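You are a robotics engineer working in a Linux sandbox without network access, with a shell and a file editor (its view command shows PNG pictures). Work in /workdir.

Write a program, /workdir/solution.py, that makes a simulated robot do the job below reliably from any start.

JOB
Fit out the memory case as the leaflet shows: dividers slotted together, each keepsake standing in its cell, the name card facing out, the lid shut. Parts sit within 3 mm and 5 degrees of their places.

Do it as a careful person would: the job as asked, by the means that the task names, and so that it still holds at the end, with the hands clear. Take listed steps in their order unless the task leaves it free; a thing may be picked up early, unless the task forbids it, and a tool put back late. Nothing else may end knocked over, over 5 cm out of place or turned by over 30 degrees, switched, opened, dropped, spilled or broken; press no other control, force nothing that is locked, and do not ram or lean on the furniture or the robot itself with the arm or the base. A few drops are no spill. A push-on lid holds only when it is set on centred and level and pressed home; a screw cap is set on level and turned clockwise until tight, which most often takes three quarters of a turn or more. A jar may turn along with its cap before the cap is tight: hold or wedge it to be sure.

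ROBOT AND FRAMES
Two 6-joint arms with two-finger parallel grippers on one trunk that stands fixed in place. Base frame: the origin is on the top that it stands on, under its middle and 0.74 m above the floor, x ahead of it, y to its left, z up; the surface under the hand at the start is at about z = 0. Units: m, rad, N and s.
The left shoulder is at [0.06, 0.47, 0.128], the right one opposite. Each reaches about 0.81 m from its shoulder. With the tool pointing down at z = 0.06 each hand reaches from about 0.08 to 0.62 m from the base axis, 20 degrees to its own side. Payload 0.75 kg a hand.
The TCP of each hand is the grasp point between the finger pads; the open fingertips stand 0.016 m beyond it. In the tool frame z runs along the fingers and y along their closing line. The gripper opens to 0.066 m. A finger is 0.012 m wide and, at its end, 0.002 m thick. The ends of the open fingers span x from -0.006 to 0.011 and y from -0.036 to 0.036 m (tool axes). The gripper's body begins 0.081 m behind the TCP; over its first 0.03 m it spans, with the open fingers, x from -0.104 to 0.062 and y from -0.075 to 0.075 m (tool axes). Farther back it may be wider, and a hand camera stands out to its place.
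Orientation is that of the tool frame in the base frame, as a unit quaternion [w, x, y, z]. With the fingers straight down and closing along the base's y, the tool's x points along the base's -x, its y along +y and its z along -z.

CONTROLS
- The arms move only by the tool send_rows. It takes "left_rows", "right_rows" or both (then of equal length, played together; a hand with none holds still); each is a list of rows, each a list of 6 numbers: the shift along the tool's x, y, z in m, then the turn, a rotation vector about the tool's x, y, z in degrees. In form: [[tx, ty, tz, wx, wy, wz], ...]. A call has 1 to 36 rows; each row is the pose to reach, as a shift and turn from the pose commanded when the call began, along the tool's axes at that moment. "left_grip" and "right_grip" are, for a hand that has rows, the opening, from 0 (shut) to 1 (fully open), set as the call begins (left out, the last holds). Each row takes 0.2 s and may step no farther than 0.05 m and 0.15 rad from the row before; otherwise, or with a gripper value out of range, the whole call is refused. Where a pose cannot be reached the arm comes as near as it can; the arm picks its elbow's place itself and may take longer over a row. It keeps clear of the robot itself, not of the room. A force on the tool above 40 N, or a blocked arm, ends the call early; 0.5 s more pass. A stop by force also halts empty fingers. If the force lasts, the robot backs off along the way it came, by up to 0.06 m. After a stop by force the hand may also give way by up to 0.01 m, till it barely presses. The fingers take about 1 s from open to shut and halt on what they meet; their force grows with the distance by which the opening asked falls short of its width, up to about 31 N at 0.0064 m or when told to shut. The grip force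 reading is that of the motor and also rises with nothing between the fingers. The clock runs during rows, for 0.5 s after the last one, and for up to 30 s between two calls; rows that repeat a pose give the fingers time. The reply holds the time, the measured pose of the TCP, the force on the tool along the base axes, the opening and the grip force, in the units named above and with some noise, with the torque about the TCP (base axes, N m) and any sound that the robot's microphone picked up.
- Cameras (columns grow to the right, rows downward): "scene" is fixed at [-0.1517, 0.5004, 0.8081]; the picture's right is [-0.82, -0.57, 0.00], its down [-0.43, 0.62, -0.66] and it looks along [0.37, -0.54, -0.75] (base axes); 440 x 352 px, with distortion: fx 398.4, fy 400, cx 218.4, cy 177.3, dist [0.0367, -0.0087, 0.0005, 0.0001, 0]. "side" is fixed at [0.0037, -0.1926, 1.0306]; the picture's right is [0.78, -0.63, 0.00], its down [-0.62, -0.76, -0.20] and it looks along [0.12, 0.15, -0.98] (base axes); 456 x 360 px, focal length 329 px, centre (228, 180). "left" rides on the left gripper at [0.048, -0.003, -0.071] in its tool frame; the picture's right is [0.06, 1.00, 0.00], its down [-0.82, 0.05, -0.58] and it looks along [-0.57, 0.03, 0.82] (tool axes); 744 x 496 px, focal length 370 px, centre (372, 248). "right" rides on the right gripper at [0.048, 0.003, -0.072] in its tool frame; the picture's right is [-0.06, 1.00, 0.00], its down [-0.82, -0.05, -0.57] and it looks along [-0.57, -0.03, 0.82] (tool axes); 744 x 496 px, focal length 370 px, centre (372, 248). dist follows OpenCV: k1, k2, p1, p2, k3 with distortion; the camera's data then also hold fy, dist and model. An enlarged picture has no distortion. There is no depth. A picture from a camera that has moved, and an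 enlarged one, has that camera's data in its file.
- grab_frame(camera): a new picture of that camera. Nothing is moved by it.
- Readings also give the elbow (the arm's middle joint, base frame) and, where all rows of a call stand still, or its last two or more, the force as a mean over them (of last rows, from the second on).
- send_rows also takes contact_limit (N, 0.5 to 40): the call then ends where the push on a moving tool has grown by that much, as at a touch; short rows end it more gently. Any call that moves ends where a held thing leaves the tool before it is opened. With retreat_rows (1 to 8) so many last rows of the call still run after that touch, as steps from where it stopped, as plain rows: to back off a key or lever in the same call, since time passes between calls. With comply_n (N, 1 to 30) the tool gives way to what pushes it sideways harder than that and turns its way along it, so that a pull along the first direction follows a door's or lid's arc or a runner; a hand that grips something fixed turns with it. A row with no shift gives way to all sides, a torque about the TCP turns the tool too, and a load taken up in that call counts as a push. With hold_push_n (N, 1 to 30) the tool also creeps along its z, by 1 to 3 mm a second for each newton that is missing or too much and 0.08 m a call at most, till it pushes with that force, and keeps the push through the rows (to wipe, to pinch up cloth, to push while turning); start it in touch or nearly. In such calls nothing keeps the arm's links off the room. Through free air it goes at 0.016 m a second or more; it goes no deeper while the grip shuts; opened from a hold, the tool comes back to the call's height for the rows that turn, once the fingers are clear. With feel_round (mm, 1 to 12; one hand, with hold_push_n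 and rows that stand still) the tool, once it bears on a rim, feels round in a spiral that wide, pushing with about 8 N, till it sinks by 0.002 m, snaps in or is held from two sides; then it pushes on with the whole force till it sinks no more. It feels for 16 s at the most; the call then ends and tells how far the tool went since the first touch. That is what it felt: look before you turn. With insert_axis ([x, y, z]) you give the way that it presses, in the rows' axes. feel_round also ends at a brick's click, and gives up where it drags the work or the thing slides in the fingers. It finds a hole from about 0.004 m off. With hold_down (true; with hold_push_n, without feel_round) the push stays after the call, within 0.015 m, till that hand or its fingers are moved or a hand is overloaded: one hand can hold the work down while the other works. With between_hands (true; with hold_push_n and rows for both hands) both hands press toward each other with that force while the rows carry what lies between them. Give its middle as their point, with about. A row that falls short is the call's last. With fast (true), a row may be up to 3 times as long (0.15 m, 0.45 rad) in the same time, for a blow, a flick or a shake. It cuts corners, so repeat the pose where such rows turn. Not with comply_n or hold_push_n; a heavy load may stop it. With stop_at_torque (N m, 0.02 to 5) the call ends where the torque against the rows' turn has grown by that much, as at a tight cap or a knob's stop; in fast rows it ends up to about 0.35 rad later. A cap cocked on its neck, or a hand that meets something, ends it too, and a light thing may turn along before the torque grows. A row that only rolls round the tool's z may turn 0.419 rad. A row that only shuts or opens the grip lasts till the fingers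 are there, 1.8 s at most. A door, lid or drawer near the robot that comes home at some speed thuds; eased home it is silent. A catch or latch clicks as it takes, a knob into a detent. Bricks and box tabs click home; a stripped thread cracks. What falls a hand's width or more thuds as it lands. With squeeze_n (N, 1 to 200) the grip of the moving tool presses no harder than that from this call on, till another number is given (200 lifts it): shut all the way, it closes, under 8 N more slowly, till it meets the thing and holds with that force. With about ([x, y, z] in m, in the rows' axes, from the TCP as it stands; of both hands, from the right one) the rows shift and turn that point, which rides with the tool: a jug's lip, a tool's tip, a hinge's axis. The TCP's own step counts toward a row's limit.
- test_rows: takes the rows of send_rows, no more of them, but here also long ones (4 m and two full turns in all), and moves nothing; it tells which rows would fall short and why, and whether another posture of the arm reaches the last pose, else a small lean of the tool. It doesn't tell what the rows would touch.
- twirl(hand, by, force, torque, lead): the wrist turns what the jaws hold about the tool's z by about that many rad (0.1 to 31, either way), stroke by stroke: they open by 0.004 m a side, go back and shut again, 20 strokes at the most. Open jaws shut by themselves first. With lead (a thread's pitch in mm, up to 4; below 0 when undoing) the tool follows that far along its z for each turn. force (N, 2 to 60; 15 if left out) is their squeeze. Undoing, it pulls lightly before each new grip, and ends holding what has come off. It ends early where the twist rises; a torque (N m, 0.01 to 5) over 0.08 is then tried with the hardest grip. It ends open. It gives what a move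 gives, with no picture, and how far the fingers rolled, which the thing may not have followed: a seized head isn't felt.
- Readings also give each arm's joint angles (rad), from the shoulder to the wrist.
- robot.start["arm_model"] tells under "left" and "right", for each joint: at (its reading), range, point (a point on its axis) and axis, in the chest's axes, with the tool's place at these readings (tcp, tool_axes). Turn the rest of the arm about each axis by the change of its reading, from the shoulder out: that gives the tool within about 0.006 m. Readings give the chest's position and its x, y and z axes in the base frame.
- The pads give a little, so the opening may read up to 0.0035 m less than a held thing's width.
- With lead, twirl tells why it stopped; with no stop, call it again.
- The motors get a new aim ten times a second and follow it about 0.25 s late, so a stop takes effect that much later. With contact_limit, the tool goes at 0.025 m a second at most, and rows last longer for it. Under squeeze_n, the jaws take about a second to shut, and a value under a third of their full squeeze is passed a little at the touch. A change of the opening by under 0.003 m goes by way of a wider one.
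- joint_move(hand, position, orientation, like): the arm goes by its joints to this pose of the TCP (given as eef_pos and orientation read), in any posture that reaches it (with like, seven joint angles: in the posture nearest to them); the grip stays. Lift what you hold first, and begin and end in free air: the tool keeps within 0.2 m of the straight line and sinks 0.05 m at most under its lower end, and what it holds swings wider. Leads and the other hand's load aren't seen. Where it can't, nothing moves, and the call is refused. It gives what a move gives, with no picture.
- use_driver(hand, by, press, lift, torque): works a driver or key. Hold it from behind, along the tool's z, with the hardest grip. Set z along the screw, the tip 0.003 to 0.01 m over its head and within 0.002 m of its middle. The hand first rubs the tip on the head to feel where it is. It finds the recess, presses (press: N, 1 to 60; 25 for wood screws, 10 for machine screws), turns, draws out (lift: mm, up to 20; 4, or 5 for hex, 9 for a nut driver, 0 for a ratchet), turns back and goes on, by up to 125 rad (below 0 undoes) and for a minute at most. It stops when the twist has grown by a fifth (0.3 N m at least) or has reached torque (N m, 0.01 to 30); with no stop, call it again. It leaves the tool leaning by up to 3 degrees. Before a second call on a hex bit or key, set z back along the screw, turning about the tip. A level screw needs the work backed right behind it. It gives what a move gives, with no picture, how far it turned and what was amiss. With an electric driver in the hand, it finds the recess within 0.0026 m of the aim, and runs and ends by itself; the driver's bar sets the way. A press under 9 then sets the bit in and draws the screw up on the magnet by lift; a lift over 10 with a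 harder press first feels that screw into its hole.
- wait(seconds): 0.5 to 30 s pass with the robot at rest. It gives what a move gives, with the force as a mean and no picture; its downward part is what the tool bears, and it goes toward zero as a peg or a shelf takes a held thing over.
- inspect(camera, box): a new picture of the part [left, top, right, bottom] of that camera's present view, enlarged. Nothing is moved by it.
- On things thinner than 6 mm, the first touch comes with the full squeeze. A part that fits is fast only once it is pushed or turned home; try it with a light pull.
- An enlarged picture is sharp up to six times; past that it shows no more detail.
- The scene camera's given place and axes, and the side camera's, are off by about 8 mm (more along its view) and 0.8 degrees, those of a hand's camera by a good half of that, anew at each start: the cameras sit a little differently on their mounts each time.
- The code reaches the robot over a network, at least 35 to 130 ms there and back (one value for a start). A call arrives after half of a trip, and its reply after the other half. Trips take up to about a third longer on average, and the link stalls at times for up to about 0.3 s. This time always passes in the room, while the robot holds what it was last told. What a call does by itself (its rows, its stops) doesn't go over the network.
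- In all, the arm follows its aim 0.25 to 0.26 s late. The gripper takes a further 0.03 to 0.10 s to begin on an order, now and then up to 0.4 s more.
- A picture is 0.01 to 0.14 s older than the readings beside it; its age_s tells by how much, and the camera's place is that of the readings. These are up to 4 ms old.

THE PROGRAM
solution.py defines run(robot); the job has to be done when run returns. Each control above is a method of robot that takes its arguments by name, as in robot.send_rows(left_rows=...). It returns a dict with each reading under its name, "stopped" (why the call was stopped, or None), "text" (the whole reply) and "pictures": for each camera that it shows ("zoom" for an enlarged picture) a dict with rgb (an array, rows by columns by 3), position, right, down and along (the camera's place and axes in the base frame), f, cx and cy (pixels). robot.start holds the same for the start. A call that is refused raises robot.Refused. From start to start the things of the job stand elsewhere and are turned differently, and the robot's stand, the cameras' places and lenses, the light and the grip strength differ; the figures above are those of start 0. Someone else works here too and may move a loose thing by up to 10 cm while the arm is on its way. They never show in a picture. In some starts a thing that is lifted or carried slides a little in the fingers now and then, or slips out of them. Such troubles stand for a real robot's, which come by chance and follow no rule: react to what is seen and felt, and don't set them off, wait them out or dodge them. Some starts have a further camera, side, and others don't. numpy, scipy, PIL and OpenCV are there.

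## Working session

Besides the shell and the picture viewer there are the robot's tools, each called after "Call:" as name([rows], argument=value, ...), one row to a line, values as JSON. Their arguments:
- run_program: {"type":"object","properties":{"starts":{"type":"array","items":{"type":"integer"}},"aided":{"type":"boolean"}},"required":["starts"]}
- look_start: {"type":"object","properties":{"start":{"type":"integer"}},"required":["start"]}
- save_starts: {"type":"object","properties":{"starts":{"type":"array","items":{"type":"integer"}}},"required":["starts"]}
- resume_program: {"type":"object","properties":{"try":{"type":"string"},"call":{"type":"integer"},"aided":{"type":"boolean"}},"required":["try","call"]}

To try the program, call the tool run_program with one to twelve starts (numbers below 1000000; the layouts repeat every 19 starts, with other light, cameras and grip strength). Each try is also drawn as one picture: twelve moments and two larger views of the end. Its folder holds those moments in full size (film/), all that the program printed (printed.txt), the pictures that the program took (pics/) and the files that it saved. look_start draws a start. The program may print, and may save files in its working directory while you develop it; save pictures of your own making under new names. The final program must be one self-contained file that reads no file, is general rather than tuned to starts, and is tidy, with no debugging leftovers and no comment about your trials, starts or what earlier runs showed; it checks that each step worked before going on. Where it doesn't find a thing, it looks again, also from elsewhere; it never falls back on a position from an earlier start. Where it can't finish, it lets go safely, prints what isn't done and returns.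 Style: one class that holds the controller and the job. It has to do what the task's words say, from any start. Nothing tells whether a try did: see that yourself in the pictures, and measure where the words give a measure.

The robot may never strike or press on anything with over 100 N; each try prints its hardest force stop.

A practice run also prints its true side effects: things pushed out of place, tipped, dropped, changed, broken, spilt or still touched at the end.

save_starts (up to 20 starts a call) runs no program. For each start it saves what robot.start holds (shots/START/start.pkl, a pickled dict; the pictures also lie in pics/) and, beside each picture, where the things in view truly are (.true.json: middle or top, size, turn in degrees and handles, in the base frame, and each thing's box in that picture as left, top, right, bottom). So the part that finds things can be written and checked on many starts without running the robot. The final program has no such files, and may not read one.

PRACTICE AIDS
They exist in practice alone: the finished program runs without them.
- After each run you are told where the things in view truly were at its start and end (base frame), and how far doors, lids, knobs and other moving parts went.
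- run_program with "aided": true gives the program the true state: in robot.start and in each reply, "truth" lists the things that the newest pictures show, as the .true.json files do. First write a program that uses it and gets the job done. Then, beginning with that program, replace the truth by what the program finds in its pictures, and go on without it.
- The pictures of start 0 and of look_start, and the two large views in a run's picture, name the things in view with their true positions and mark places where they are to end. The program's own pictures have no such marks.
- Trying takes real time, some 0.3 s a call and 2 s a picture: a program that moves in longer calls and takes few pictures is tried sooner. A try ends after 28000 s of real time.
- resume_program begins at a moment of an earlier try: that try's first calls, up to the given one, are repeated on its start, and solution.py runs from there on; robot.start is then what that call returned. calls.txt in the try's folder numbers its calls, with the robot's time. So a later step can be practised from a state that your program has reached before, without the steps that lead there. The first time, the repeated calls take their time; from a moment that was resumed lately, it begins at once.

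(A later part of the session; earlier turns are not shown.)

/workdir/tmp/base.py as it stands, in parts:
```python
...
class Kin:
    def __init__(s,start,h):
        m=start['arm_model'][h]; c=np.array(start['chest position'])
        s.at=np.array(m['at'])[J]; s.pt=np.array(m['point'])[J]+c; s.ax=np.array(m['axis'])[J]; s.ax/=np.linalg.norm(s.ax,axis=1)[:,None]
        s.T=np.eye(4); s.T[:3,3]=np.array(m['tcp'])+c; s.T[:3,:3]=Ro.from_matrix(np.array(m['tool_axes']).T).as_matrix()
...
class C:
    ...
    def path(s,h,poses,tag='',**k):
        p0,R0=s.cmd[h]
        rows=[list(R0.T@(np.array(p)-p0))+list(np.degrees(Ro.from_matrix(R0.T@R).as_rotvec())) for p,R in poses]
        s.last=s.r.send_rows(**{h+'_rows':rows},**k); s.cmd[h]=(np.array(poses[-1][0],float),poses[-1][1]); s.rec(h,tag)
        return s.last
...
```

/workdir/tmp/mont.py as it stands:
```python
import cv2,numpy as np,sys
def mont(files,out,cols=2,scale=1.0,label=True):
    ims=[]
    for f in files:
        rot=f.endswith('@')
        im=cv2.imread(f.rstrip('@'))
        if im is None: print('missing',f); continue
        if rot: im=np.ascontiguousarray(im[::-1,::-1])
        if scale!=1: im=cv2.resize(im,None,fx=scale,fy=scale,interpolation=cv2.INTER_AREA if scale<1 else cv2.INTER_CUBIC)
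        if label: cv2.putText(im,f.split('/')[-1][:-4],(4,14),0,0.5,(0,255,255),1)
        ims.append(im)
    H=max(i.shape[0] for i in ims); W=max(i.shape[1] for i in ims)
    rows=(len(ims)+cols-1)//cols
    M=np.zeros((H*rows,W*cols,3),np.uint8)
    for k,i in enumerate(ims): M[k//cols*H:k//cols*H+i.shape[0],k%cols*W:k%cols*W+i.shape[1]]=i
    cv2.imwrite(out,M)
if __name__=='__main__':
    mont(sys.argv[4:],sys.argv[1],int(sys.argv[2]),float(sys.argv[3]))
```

View /workdir/tmp/a.png

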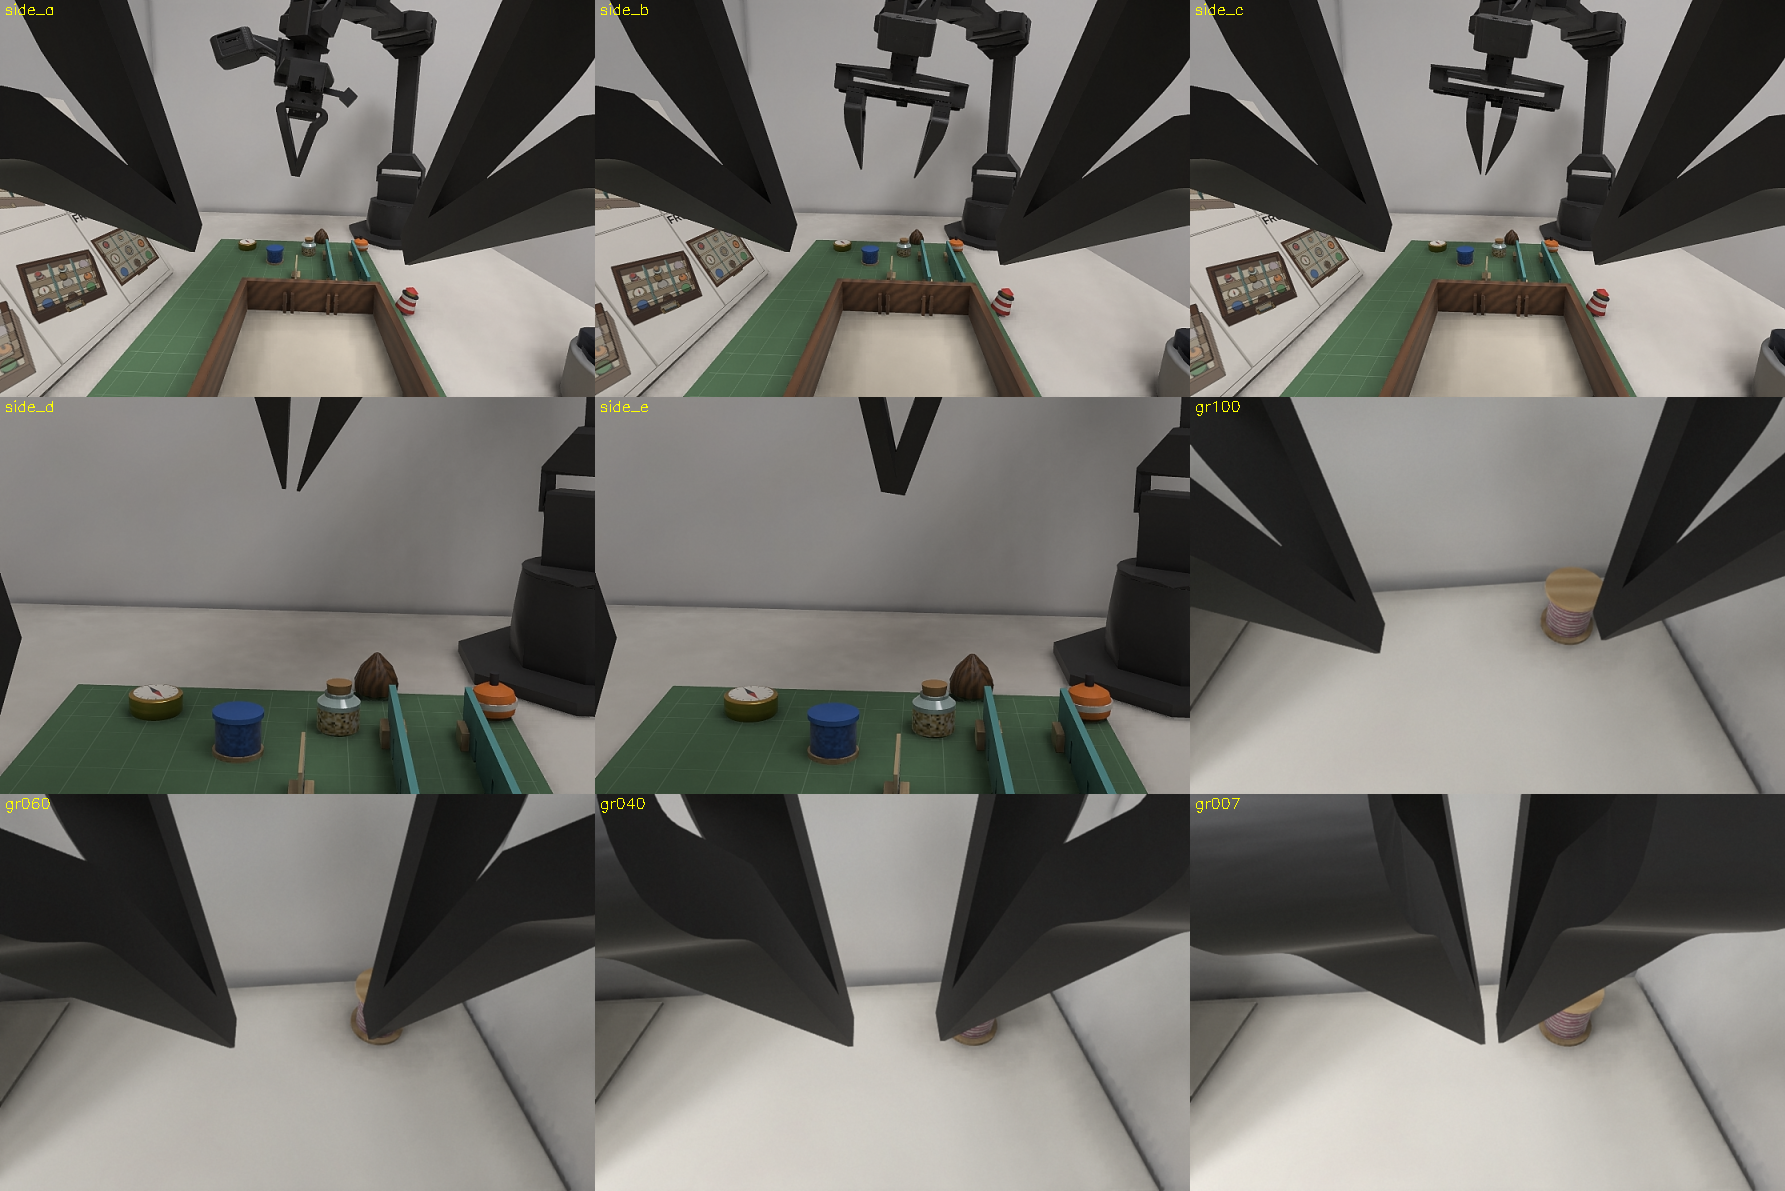

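```bash
cd /workdir; python3 - <<'E'
import json,glob
S={}
for s in range(38):
    for f in sorted(glob.glob(f'shots/{s}/pics/*.true.json')):
        for t in json.load(open(f))['things']:
            if t['name'].split()[-1] not in('divider','lid','case','card','lighthouse','jar','shell','compass','pebble','buoy','reel','cone','tub'):
                S.setdefault(t['name'],{})[s]={k:v for k,v in t.items() if k not in('box','name')}
for k,v in S.items():
    for s,t in list(v.items())[:4]: print(k,s,t)
E
R=runs/006_start0; python3 tmp/mont.py tmp/a.png 4 0.62 $R/v{00,01,02,03,05,06,09,10,11,12,13,14,16,17,18,19,20,22,24,26}.png
```

```text
green twine spool 5 {'centre': [0.615, 0.54, 0.025], 'size': [0.048, 0.048, 0.05], 'yaw': 90.0, 'tilt': 0, 'foot_top_z': [0.0, 0.05]}
green twine spool 24 {'centre': [0.615, 0.54, 0.025], 'size': [0.048, 0.048, 0.05], 'yaw': 90.0, 'tilt': 0, 'foot_top_z': [0.0, 0.05]}
folded cream baby top 16 {'centre': [0.403, 0.686, 0.034], 'size': [0.163, 0.178, 0.02], 'yaw': -89.0, 'tilt': 0, 'foot_top_z': [0.022, 0.046]}
green project board 18 {'centre': [0.25, -0.01, 0.009], 'size': [0.76, 0.3, 0.018], 'yaw': -90.0, 'tilt': 0, 'foot_top_z': [0.0, 0.018]}
```

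View /workdir/tmp/a.png

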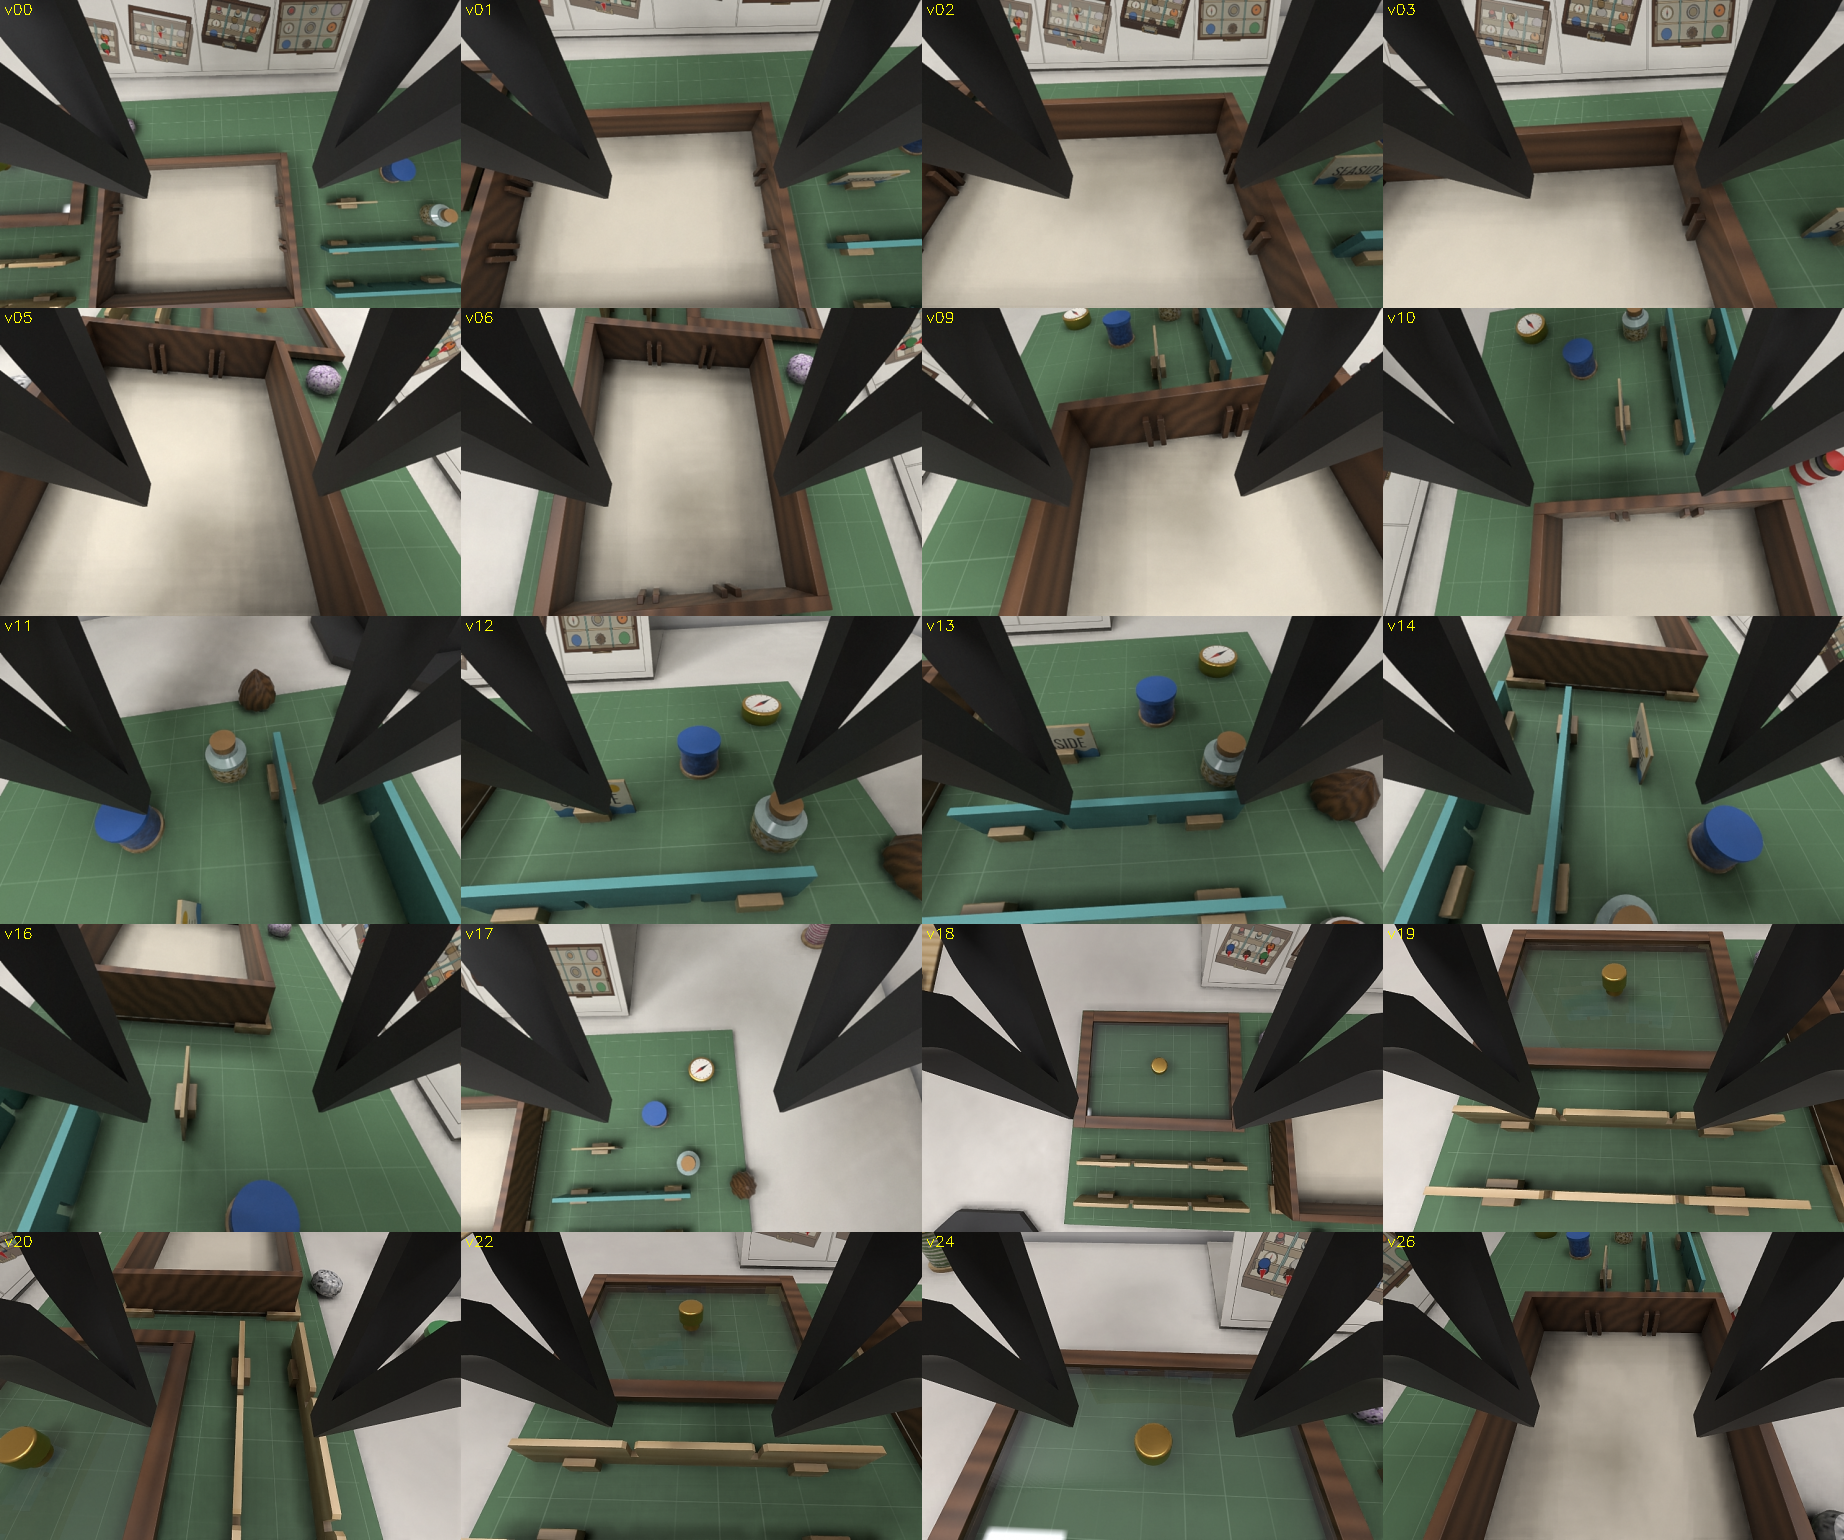

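```bash
cd /workdir
cat > tmp/vis0.py <<'E'
import sys; sys.path.insert(0,'/workdir/tmp')
from base import *
from types import SimpleNamespace as NS
def pose(R=np.eye(3),p=(0,0,0)):
    T=np.eye(4); T[:3,:3]=R; T[:3,3]=p; return T
def inv(T): return pose(T[:3,:3].T,-T[:3,:3].T@T[:3,3])
def app(T,P): return P@T[:3,:3].T+T[:3,3]
def rot(w): return cv2.Rodrigues(np.asarray(w,float))[0]
def load(f):
    p=pickle.load(open(f,'rb')); R=Ro.from_matrix(np.array([p['right'],p['down'],p['along']]).T).as_matrix()
    v=NS(rgb=p['rgb'],img=p['rgb'].astype(np.float32),f=p['f'],cx=p['cx'],cy=p['cy'],read=pose(R,p['position']),cam=p.get('cam'),rep=p.get('rep'),name=f)
    return v
def proj(v,T,P):
    C=app(inv(T),P); z=np.maximum(C[...,2],1e-4)
    return np.stack([v.cx-.5+v.f*C[...,0]/z,v.cy-.5+v.f*C[...,1]/z],-1),C
def rays(v,T,uv):
    d=np.stack([(uv[...,0]+.5-v.cx)/v.f,(uv[...,1]+.5-v.cy)/v.f,np.ones(uv.shape[:-1])],-1)
    return d@T[:3,:3].T
COL=dict(table=(190,186,182),mat=(72,112,72),wood=(105,74,58),floor=(190,182,160),beech=(165,135,100),ply=(195,165,120),teal=(88,155,158),card=(185,165,130),brass=(190,140,45))
def cast(o,D,lo,hi):
    with np.errstate(divide='ignore',invalid='ignore'):
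        iD=(1/np.where(np.abs(D)<1e-12,1e-12,D)).astype(np.float32)[:,None,:]
    a=(lo-o).astype(np.float32)[None]*iD; b=(hi-o).astype(np.float32)[None]*iD
    tn=np.minimum(a,b); t0=tn.max(2); t1=np.maximum(a,b).min(2)
    t0=np.where((t0<t1)&(t0>0),t0,np.inf); k=t0.argmin(1); i=np.arange(len(D))
    return t0[i,k],k,tn[i,k].argmax(1)
def finger_mask(v,thr=60):
    g=cv2.GaussianBlur(v.img,(0,0),1.2); mx=g.max(2); mn=g.min(2)
    m=((mx<75)&(mx-mn<9+0.12*mx)).astype(np.uint8)
    m=cv2.morphologyEx(m,cv2.MORPH_OPEN,np.ones((7,7),np.uint8))
    n,lab,st,_=cv2.connectedComponentsWithStats(m)
    keep=[i for i in range(1,n) if st[i,4]>8000]
    return cv2.dilate(np.isin(lab,keep).astype(np.uint8),np.ones((9,9),np.uint8))>0
def samples(v,T,boxes,lines,step=7,side=1.2):
    lo=np.array([b[1] for b in boxes]);hi=np.array([b[2] for b in boxes]); col=np.array([COL[b[0]] for b in boxes],float)
    P=[];Dn=[];ID=[]
    H,W=v.img.shape[:2]; o=T[:3,3]
    def add(a,b,idn):
        L=np.linalg.norm(b-a); s=np.linspace(0,1,max(int(L/0.0005),3)+2)[1:-1]; Q=a+s[:,None]*(b-a)
        uv,Cc=proj(v,T,Q); ok=(Cc[:,2]>0.02)&(uv[:,0]>3)&(uv[:,0]<W-4)&(uv[:,1]>3)&(uv[:,1]<H-4)
        if ok.sum()<2: return
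        Q=Q[ok];uv=uv[ok]; c=np.r_[0,np.cumsum(np.linalg.norm(np.diff(uv,axis=0),axis=1))]
        if c[-1]<4: return
        n=max(int(c[-1]/(step*(2 if idn[0]<0 else 1))),1); k=np.searchsorted(c,(np.arange(n)+.5)*c[-1]/n)
        P.append(Q[k]);Dn.append(np.tile((b-a)/L,(n,1)));ID.append(np.tile(idn,(n,1)))
    for k in range(1,len(boxes)):
        for ax in range(3):
            i,j=[a for a in range(3) if a!=ax]
            for si in(0,1):
                for sj in(0,1):
                    a=lo[k].copy(); a[i]=(lo,hi)[si][k][i]; a[j]=(lo,hi)[sj][k][j]; b=a.copy(); b[ax]=hi[k][ax]
                    if (o[i]-a[i])*(2*si-1)<0 and (o[j]-a[j])*(2*sj-1)<0: continue
                    add(a,b,[k,i+3*si,j+3*sj])
    for k,(a,b,ax) in enumerate(lines): add(np.array(a),np.array(b),[-1-k,ax,2])
    P=np.vstack(P);Dn=np.vstack(Dn);ID=np.vstack(ID)
    uv,Cc=proj(v,T,P); t=proj(v,T,P+Dn*1e-4)[0]-uv; t/=np.linalg.norm(t,axis=1)[:,None]; n=np.stack([-t[:,1],t[:,0]],1)
    res=[cast(o,rays(v,T,uv+s*n),lo,hi) for s in(-.05,.05,-side,side,-2.5*side,2.5*side)]
    z=Cc[:,2]
    vis=np.minimum(res[0][0],res[1][0])>z-0.0004
    vis&=np.minimum(res[0][0],res[1][0])<z+0.002
    cs=[col[k]*np.where(a==2,1,0.5)[:,None] for t_,k,a in res]
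    same=lambda a,b:np.abs(cs[a]-cs[b]).max(1)<1
    ridge=ID[:,0]<0
    ok=vis&same(0,2)&same(1,3)&(same(0,1)==ridge)&same(2,4)&same(3,5)
    ok&=~v.mask[uv[:,1].round().astype(int),uv[:,0].round().astype(int)]
    return NS(P=P[ok],uv=uv[ok],n=n[ok],t=t[ok],C=Cc[ok],a=cs[2][ok],b=cs[3][ok],ID=ID[ok],ridge=ridge[ok])
def profiles(v,S,R):
    s=np.arange(-R-4,R+5,1.0)
    g=S.uv[:,None,None,:]+s[None,:,None,None]*S.n[:,None,None,:]+np.array([-2,0,2.])[None,None,:,None]*S.t[:,None,None,:]
    N=len(g); g=g.reshape(N,-1,2).astype(np.float32)
    I=cv2.remap(v.img,g[...,0],g[...,1],cv2.INTER_LINEAR,borderMode=cv2.BORDER_REPLICATE).reshape(N,len(s),3,3).mean(2)
    M=cv2.remap(v.mask.astype(np.uint8),g[...,0],g[...,1],cv2.INTER_NEAREST,borderValue=1).reshape(N,len(s),3).max(2)
    from scipy.ndimage import gaussian_filter1d as gf
    I0=gf(I,1.5,axis=1); d1=gf(I,1.0,axis=1,order=1); d2=-gf(I,1.2,axis=1,order=2)
    def feat(c):
        l=np.log(c+8); return np.stack([l.mean(-1)*0.5,(l[...,0]-l[...,1])*1.2,(l[...,0]+l[...,1]-2*l[...,2])*0.5],-1)
    e=feat(S.b)-feat(S.a); en=np.linalg.norm(e,axis=1)+1e-9
    A=np.array([[.5/3]*3,[1.2,-1.2,0],[.5,.5,-1]])
    w=(e/en[:,None])@A/((S.a+S.b)/2+8)*((S.a+S.b).mean(1)[:,None]/2+8)
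    raw=np.einsum('nsc,nc->ns',d1,w)
    rel=raw/(I0.mean(2)+8)*3.2/en[:,None]
    rr=d2.mean(2); raw=np.where(S.ridge[:,None],rr,raw); rel=np.where(S.ridge[:,None],rr/(I0.mean(2)+8)*45,rel)
    pk=np.zeros_like(raw,bool); pk[:,1:-1]=(raw[:,1:-1]>raw[:,:-2])&(raw[:,1:-1]>=raw[:,2:])
    sub=np.zeros_like(raw); den=raw[:,:-2]-2*raw[:,1:-1]+raw[:,2:]
    sub[:,1:-1]=np.clip(.5*(raw[:,:-2]-raw[:,2:])/np.where(den<0,den,-1),-.5,.5)
    sc=np.clip((rel-0.12)/0.4,0,1)*pk*(M==0)
    sc=np.where(S.ridge[:,None]&(rel>4),0,sc)
    return s[4:-4],sc[:,4:-4],(s+sub)[:,4:-4]
def jac(v,S,T):
    z=S.C[:,2]; g=np.stack([S.n[:,0],S.n[:,1],-(S.n[:,0]*S.C[:,0]+S.n[:,1]*S.C[:,1])/z],1)*(v.f/z)[:,None]
    return g@T[:3,:3].T      # px per world shift of the point
def campert(T,d,c):
    Rd=rot(d[3:]); return pose(Rd@T[:3,:3],c+Rd@(T[:3,3]-c)+d[:3])
def fit(v,T,boxes,lines,sig=(0.006,0.04),rng=np.random.default_rng(0),coarse=True):
    from scipy.ndimage import gaussian_filter1d as gf, maximum_filter1d as mf
    sg=np.repeat(sig,3)
    for rep,R in enumerate(([60,20] if coarse else [])):
        S=samples(v,T,boxes,lines if rep else [],step=12); g=jac(v,S,T); c=T[:3,3]
        Jm=-np.hstack([g,np.cross(S.P-c,g)])
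        s,sc,loc=profiles(v,S,R)
        mu=np.zeros(6); L=np.diag(sg*(1 if rep==0 else .3))
        for w in ([12,10,8,6,5,4,3,2] if rep==0 else [5,4,3,2,1.5]):
            Ker=np.exp(-.5*((s[:,None]-s[None])/w)**2).astype(np.float32)
            F=np.stack([(sc*Ker[i]).max(1) for i in range(len(s))],1); F[:,[0,-1]]=0
            X=mu+rng.standard_normal((1500,6))@L.T
            k=np.clip(np.round(X@Jm.T).astype(int)+R,0,2*R)
            val=F[np.arange(len(Jm))[None],k].sum(1)-0.5*((X/sg)**2).sum(1)
            el=X[np.argsort(-val)[:60]]; mu=el.mean(0); L=np.linalg.cholesky(np.cov(el.T)*1.5+np.diag(sg**2)*1e-5)
        T=campert(T,mu,c)
    for w in [2.5,1.5,1.0]:
        S=samples(v,T,boxes,lines); g=jac(v,S,T); c=T[:3,3]; Jm=-np.hstack([g,np.cross(S.P-c,g)])
        s,sc,loc=profiles(v,S,8); d=np.zeros(6)
        for it in range(6):
            pr=Jm@d; ww=sc/(1+((loc-pr[:,None])/w)**2)**2; k=ww.argmax(1); i=np.arange(len(k)); wt=ww[i,k]; y=loc[i,k]
            d=np.linalg.solve((Jm.T*wt)@Jm+np.diag(1/sg**2),(Jm.T*wt)@y)
        T=campert(T,d,c)
    S.res=y-Jm@d; S.sc=sc[i,k]; S.g=g; S.J=Jm; S.y=y
    return T,S
def draw(v,T,S,out=None,z=1):
    im=cv2.resize(v.rgb[...,::-1],None,fx=z,fy=z,interpolation=cv2.INTER_CUBIC).copy(); uv=proj(v,T,S.P)[0]
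    for p,t,r,sc in zip(uv,S.t,S.res,S.sc):
        c=(0,255,0) if abs(r)<.8 and sc>0.1 else (0,255,255) if abs(r)<2 and sc>.1 else (0,0,255)
        cv2.line(im,tuple((((p-t*1.5)+.5)*z*16-8).astype(int)),tuple((((p+t*1.5)+.5)*z*16-8).astype(int)),c,1,cv2.LINE_AA,4)
    im=im[::-1,::-1]
    if out: cv2.imwrite(out,im)
    return im
def B(m,x,y,z,name=''): return [m,np.array([min(x),min(y),min(z)])/1000,np.array([max(x),max(y),max(z)])/1000,name]
def model0():
    b=[B('table',(-2000,2000),(-2000,2000),(-10,0)),B('mat',(-115,185),(-375,385),(0,6),'mat'),B('floor',(-77,77),(-107,107),(6,11),'floor')]
    for s in(-1,1):
        b+=[B('wood',(76*s,84*s),(-114,114),(6,50),f'wallx{s}'),B('wood',(-84,84),(106*s,114*s),(6,50),f'wally{s}')]
    for x in(-80,-33):
        b+=[B('ply',(x-2,x+2),(260-105.5,260+105.5),(6,21),f'long{x}'),B('teal',(x-2,x+2),(-230-75.5,-230+75.5),(6,36),f'short{x}')]
        for y in((-105.5,-38.5),(-33.5,33.5),(38.5,105.5)): b+=[B('ply',(x-2,x+2),(260+y[0],260+y[1]),(6,36),f'long{x}_{y[0]}')]
    b+=[B('card',(19,21),(-220,-170),(6,38),'card')]
    return b
E
cat > tmp/t1.py <<'E'
from vis0 import *
b=model0(); Ts={}
for i in range(29):
    v=load(f'runs/006_start0/v{i:02d}.pkl'); v.mask=finger_mask(v)
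    T0=pose(p=(-0.265,0.015,0))@v.read
    t=time.time(); T,S=fit(v,T0,b,[])
    Ts[i]=T
    print(i,(T[:3,3]-T0[:3,3])*1000,np.degrees(Ro.from_matrix(T[:3,:3]@T0[:3,:3].T).as_rotvec()),len(S.P),((abs(S.res)<1)&(S.sc>.1)).mean().round(2),round(time.time()-t,2))
    draw(v,T,S,f'tmp/o{i:02d}.png')
pickle.dump(Ts,open('tmp/Ts0.pkl','wb'))
E
PYTHONPATH=tmp python3 tmp/t1.py; python3 tmp/mont.py tmp/a.png 3 0.85 tmp/o{00,01,02,05,06,10,13,14,17,18,20,26}.png
```

```text
missing tmp/o00.png
missing tmp/o01.png
missing tmp/o02.png
missing tmp/o05.png
missing tmp/o06.png
missing tmp/o10.png
missing tmp/o13.png
missing tmp/o14.png
missing tmp/o17.png
missing tmp/o18.png
missing tmp/o20.png
missing tmp/o26.pngTraceback (most recent call last):
  File "/workdir/tmp/t1.py", line 1, in <module>
    from vis0 import *
  File "/workdir/tmp/vis0.py", line 2, in <module>
    from base import *
  File "/workdir/tmp/base.py", line 1, in <module>
    import numpy as np, cv2, os, sys, pickle, time
ModuleNotFoundError: No module named 'cv2'
[ WARN:0@0.010] global loadsave.cpp:275 findDecoder imread_('tmp/o00.png'): can't open/read file: check file path/integrity
[ WARN:0@0.010] global loadsave.cpp:275 findDecoder imread_('tmp/o01.png'): can't open/read file: check file path/integrity
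[ WARN:0@0.010] global loadsave.cpp:275 findDecoder imread_('tmp/o02.png'): can't open/read file: check file path/integrity
[ WARN:0@0.010] global loadsave.cpp:275 findDecoder imread_('tmp/o05.png'): can't open/read file: check file path/integrity
[ WARN:0@0.010] global loadsave.cpp:275 findDecoder imread_('tmp/o06.png'): can't open/read file: check file path/integrity
[ WARN:0@0.010] global loadsave.cpp:275 findDecoder imread_('tmp/o10.png'): can't open/read file: check file path/integrity
[ WARN:0@0.010] global loadsave.cpp:275 findDecoder imread_('tmp/o13.png'): can't open/read file: check file path/integrity
[ WARN:0@0.010] global loadsave.cpp:275 findDecoder imread_('tmp/o14.png'): can't open/read file: check file path/integrity
[ WARN:0@0.010] global loadsave.cpp:275 findDecoder imread_('tmp/o17.png'): can't open/read file: check file path/integrity
[ WARN:0@0.010] global loadsave.cpp:275 findDecoder imread_('tmp/o18.png'): can't open/read file: check file path/integrity
[ WARN:0@0.010] global loadsave.cpp:275 findDecoder imread_('tmp/o20.png'): can't open/read file: check file path/integrity
[ WARN:0@0.010] global loadsave.cpp:275 findDecoder imread_('tmp/o26.png'): can't open/read file: check file path/integrity
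Traceback (most recent call last):
  File "/workdir/tmp/mont.py", line 18, in <module>
    mont(sys.argv[4:],sys.argv[1],int(sys.argv[2]),float(sys.argv[3]))
    ~~~~^^^^^^^^^^^^^^^^^^^^^^^^^^^^^^^^^^^^^^^^^^^^^^^^^^^^^^^^^^^^^^
  File "/workdir/tmp/mont.py", line 12, in mont
    H=max(i.shape[0] for i in ims); W=max(i.shape[1] for i in ims)
ValueError: max() iterable argument is empty
```

View /workdir/tmp/a.png

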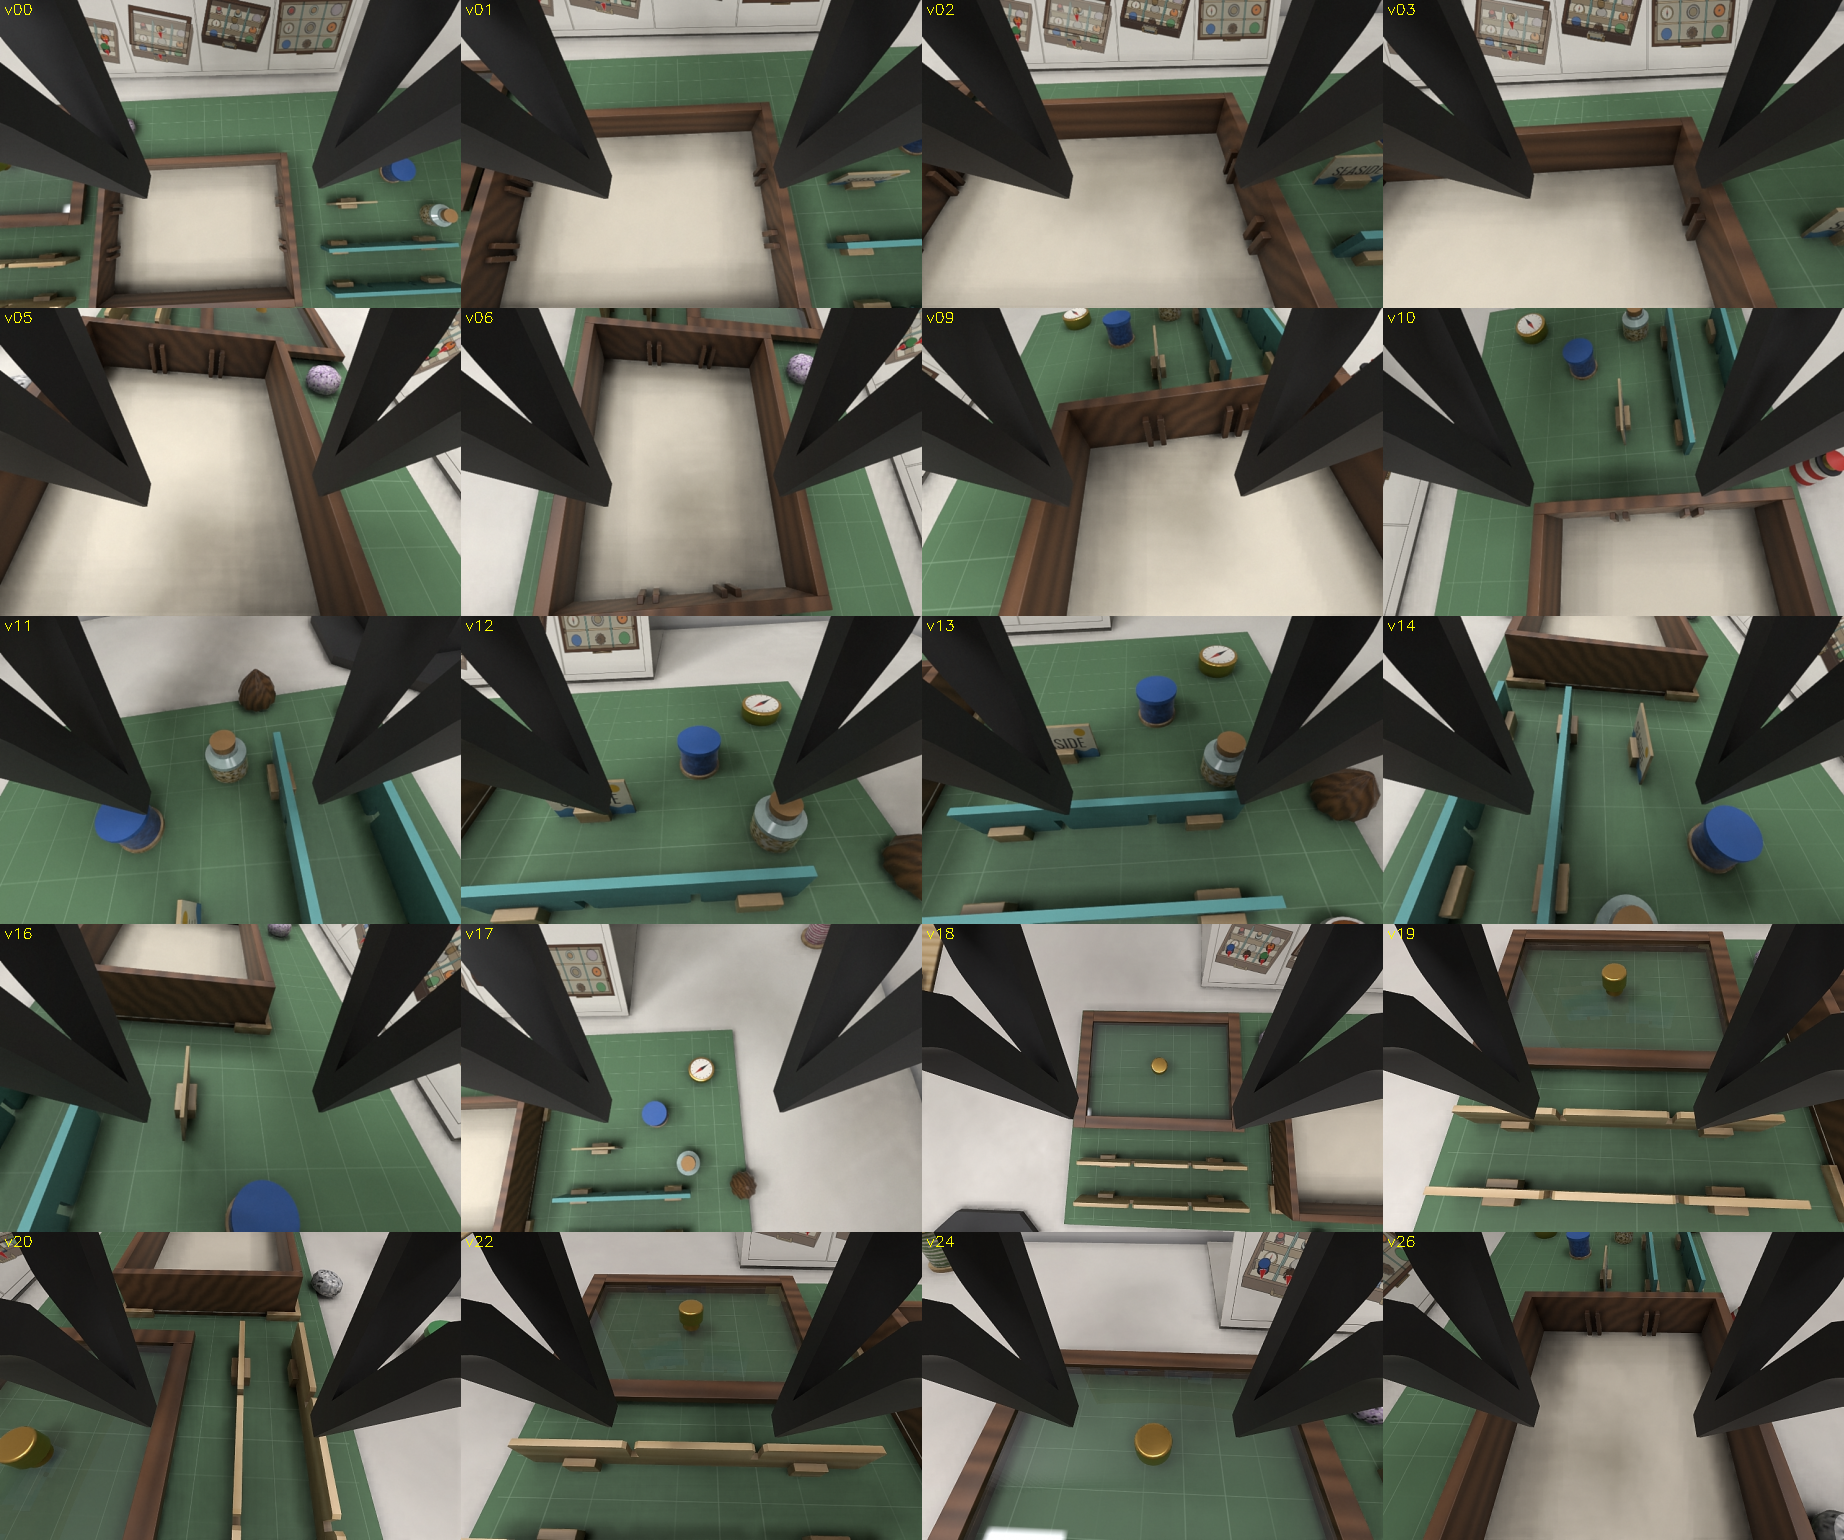

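```bash
cd /workdir; python3 tmp/t1.py && python3 tmp/mont.py tmp/a.png 3 0.7 tmp/o{00,01,05,06,10,13,17,18,26}.png
```

```text
0 [-5.1198 -1.0069 -5.5596] [2.1222 0.0474 0.8827] 550 0.89 0.3
1 [-3.6185 -0.4794 -6.0084] [1.8807 0.119  0.6222] 328 0.92 0.21
2 [-1.9343 -0.3874 -5.744 ] [1.4097 0.458  0.9555] 282 0.9 0.22
3 [-1.2445 -0.2315 -5.5758] [1.4713 0.2679 0.9215] 221 0.94 0.18
4 [-1.2809  0.3756 -6.8378] [1.3202 0.4039 0.8758] 256 0.79 0.2
5 [-2.6054  0.6449 -6.2988] [0.8457 0.5824 0.694 ] 266 0.86 0.23
6 [-2.2924 -0.6627 -7.88  ] [0.9367 1.0917 1.0017] 413 0.78 0.27
7 [-2.9745  1.0507 -4.3197] [1.3763 0.4359 0.8104] 215 0.96 0.19
8 [-2.2925 -0.5724 -4.5408] [1.3952 0.1562 0.9517] 220 0.97 0.2
9 [-2.7405 -1.4022 -4.8122] [ 1.2594 -0.0171  0.9532] 284 0.91 0.24
10 [-1.9502  0.1947 -4.304 ] [ 1.2363 -0.5633  0.5601] 443 0.79 0.27
11 [-2.4163 -0.882  -5.4624] [ 0.9956 -0.296   0.6394] 311 0.86 0.2
12 [-1.2618  0.3153 -5.9852] [ 1.3333 -0.1117  0.6586] 350 0.85 0.22
13 [-2.3057 -0.0266 -6.2594] [ 1.5155 -0.1979  0.468 ] 378 0.88 0.24
14 [-2.1758  0.1969 -7.2546] [1.2467 0.2371 0.6458] 489 0.75 0.29
15 [-2.3611  0.4003 -7.3429] [1.2539 0.5466 0.6422] 523 0.82 0.31
16 [-1.7399  0.6641 -6.9141] [1.1277 0.0562 0.6731] 281 0.91 0.23
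17 [-3.8457 -0.0421 -6.8402] [ 1.8539 -0.6304  0.7411] 273 0.89 0.19
18 [ 2.5101  0.8044 -3.0718] [ 0.2358  0.0609 -0.9753] 528 0.91 0.34
19 [ 0.9972  2.7655 -3.8554] [ 0.4324 -0.8364 -1.4524] 431 0.81 0.32
20 [ 3.5386 -1.4039 -1.6671] [ 0.9939 -0.3349 -1.5338] 509 0.83 0.33
21 [ 3.829  -1.696  -1.7625] [ 0.9651 -0.4924 -1.5418] 488 0.86 0.31
22 [ 2.4434  2.3283 -2.5577] [ 0.553  -0.3555 -1.5252] 422 0.87 0.28
23 [-0.7701  2.0489 -3.0858] [ 0.3841 -0.629  -1.5531] 353 0.88 0.23
24 [0.1009 4.8424 3.7887] [ 1.7248  1.436  -0.3526] 74 0.99 0.1
25 [ 3.1301 -0.9385 -1.4467] [ 0.8786 -0.2139 -1.4982] 167 0.81 0.18
26 [ 2.6903 -1.937  -3.1523] [ 0.9545 -0.6874 -1.3332] 339 0.87 0.24
27 [ 1.855   1.1155 -4.4261] [ 0.5096 -0.5682 -1.2657] 218 0.92 0.17
28 [-1.3705  0.8997 -4.3804] [ 0.3213 -0.9476 -1.3148] 381 0.8 0.24
```

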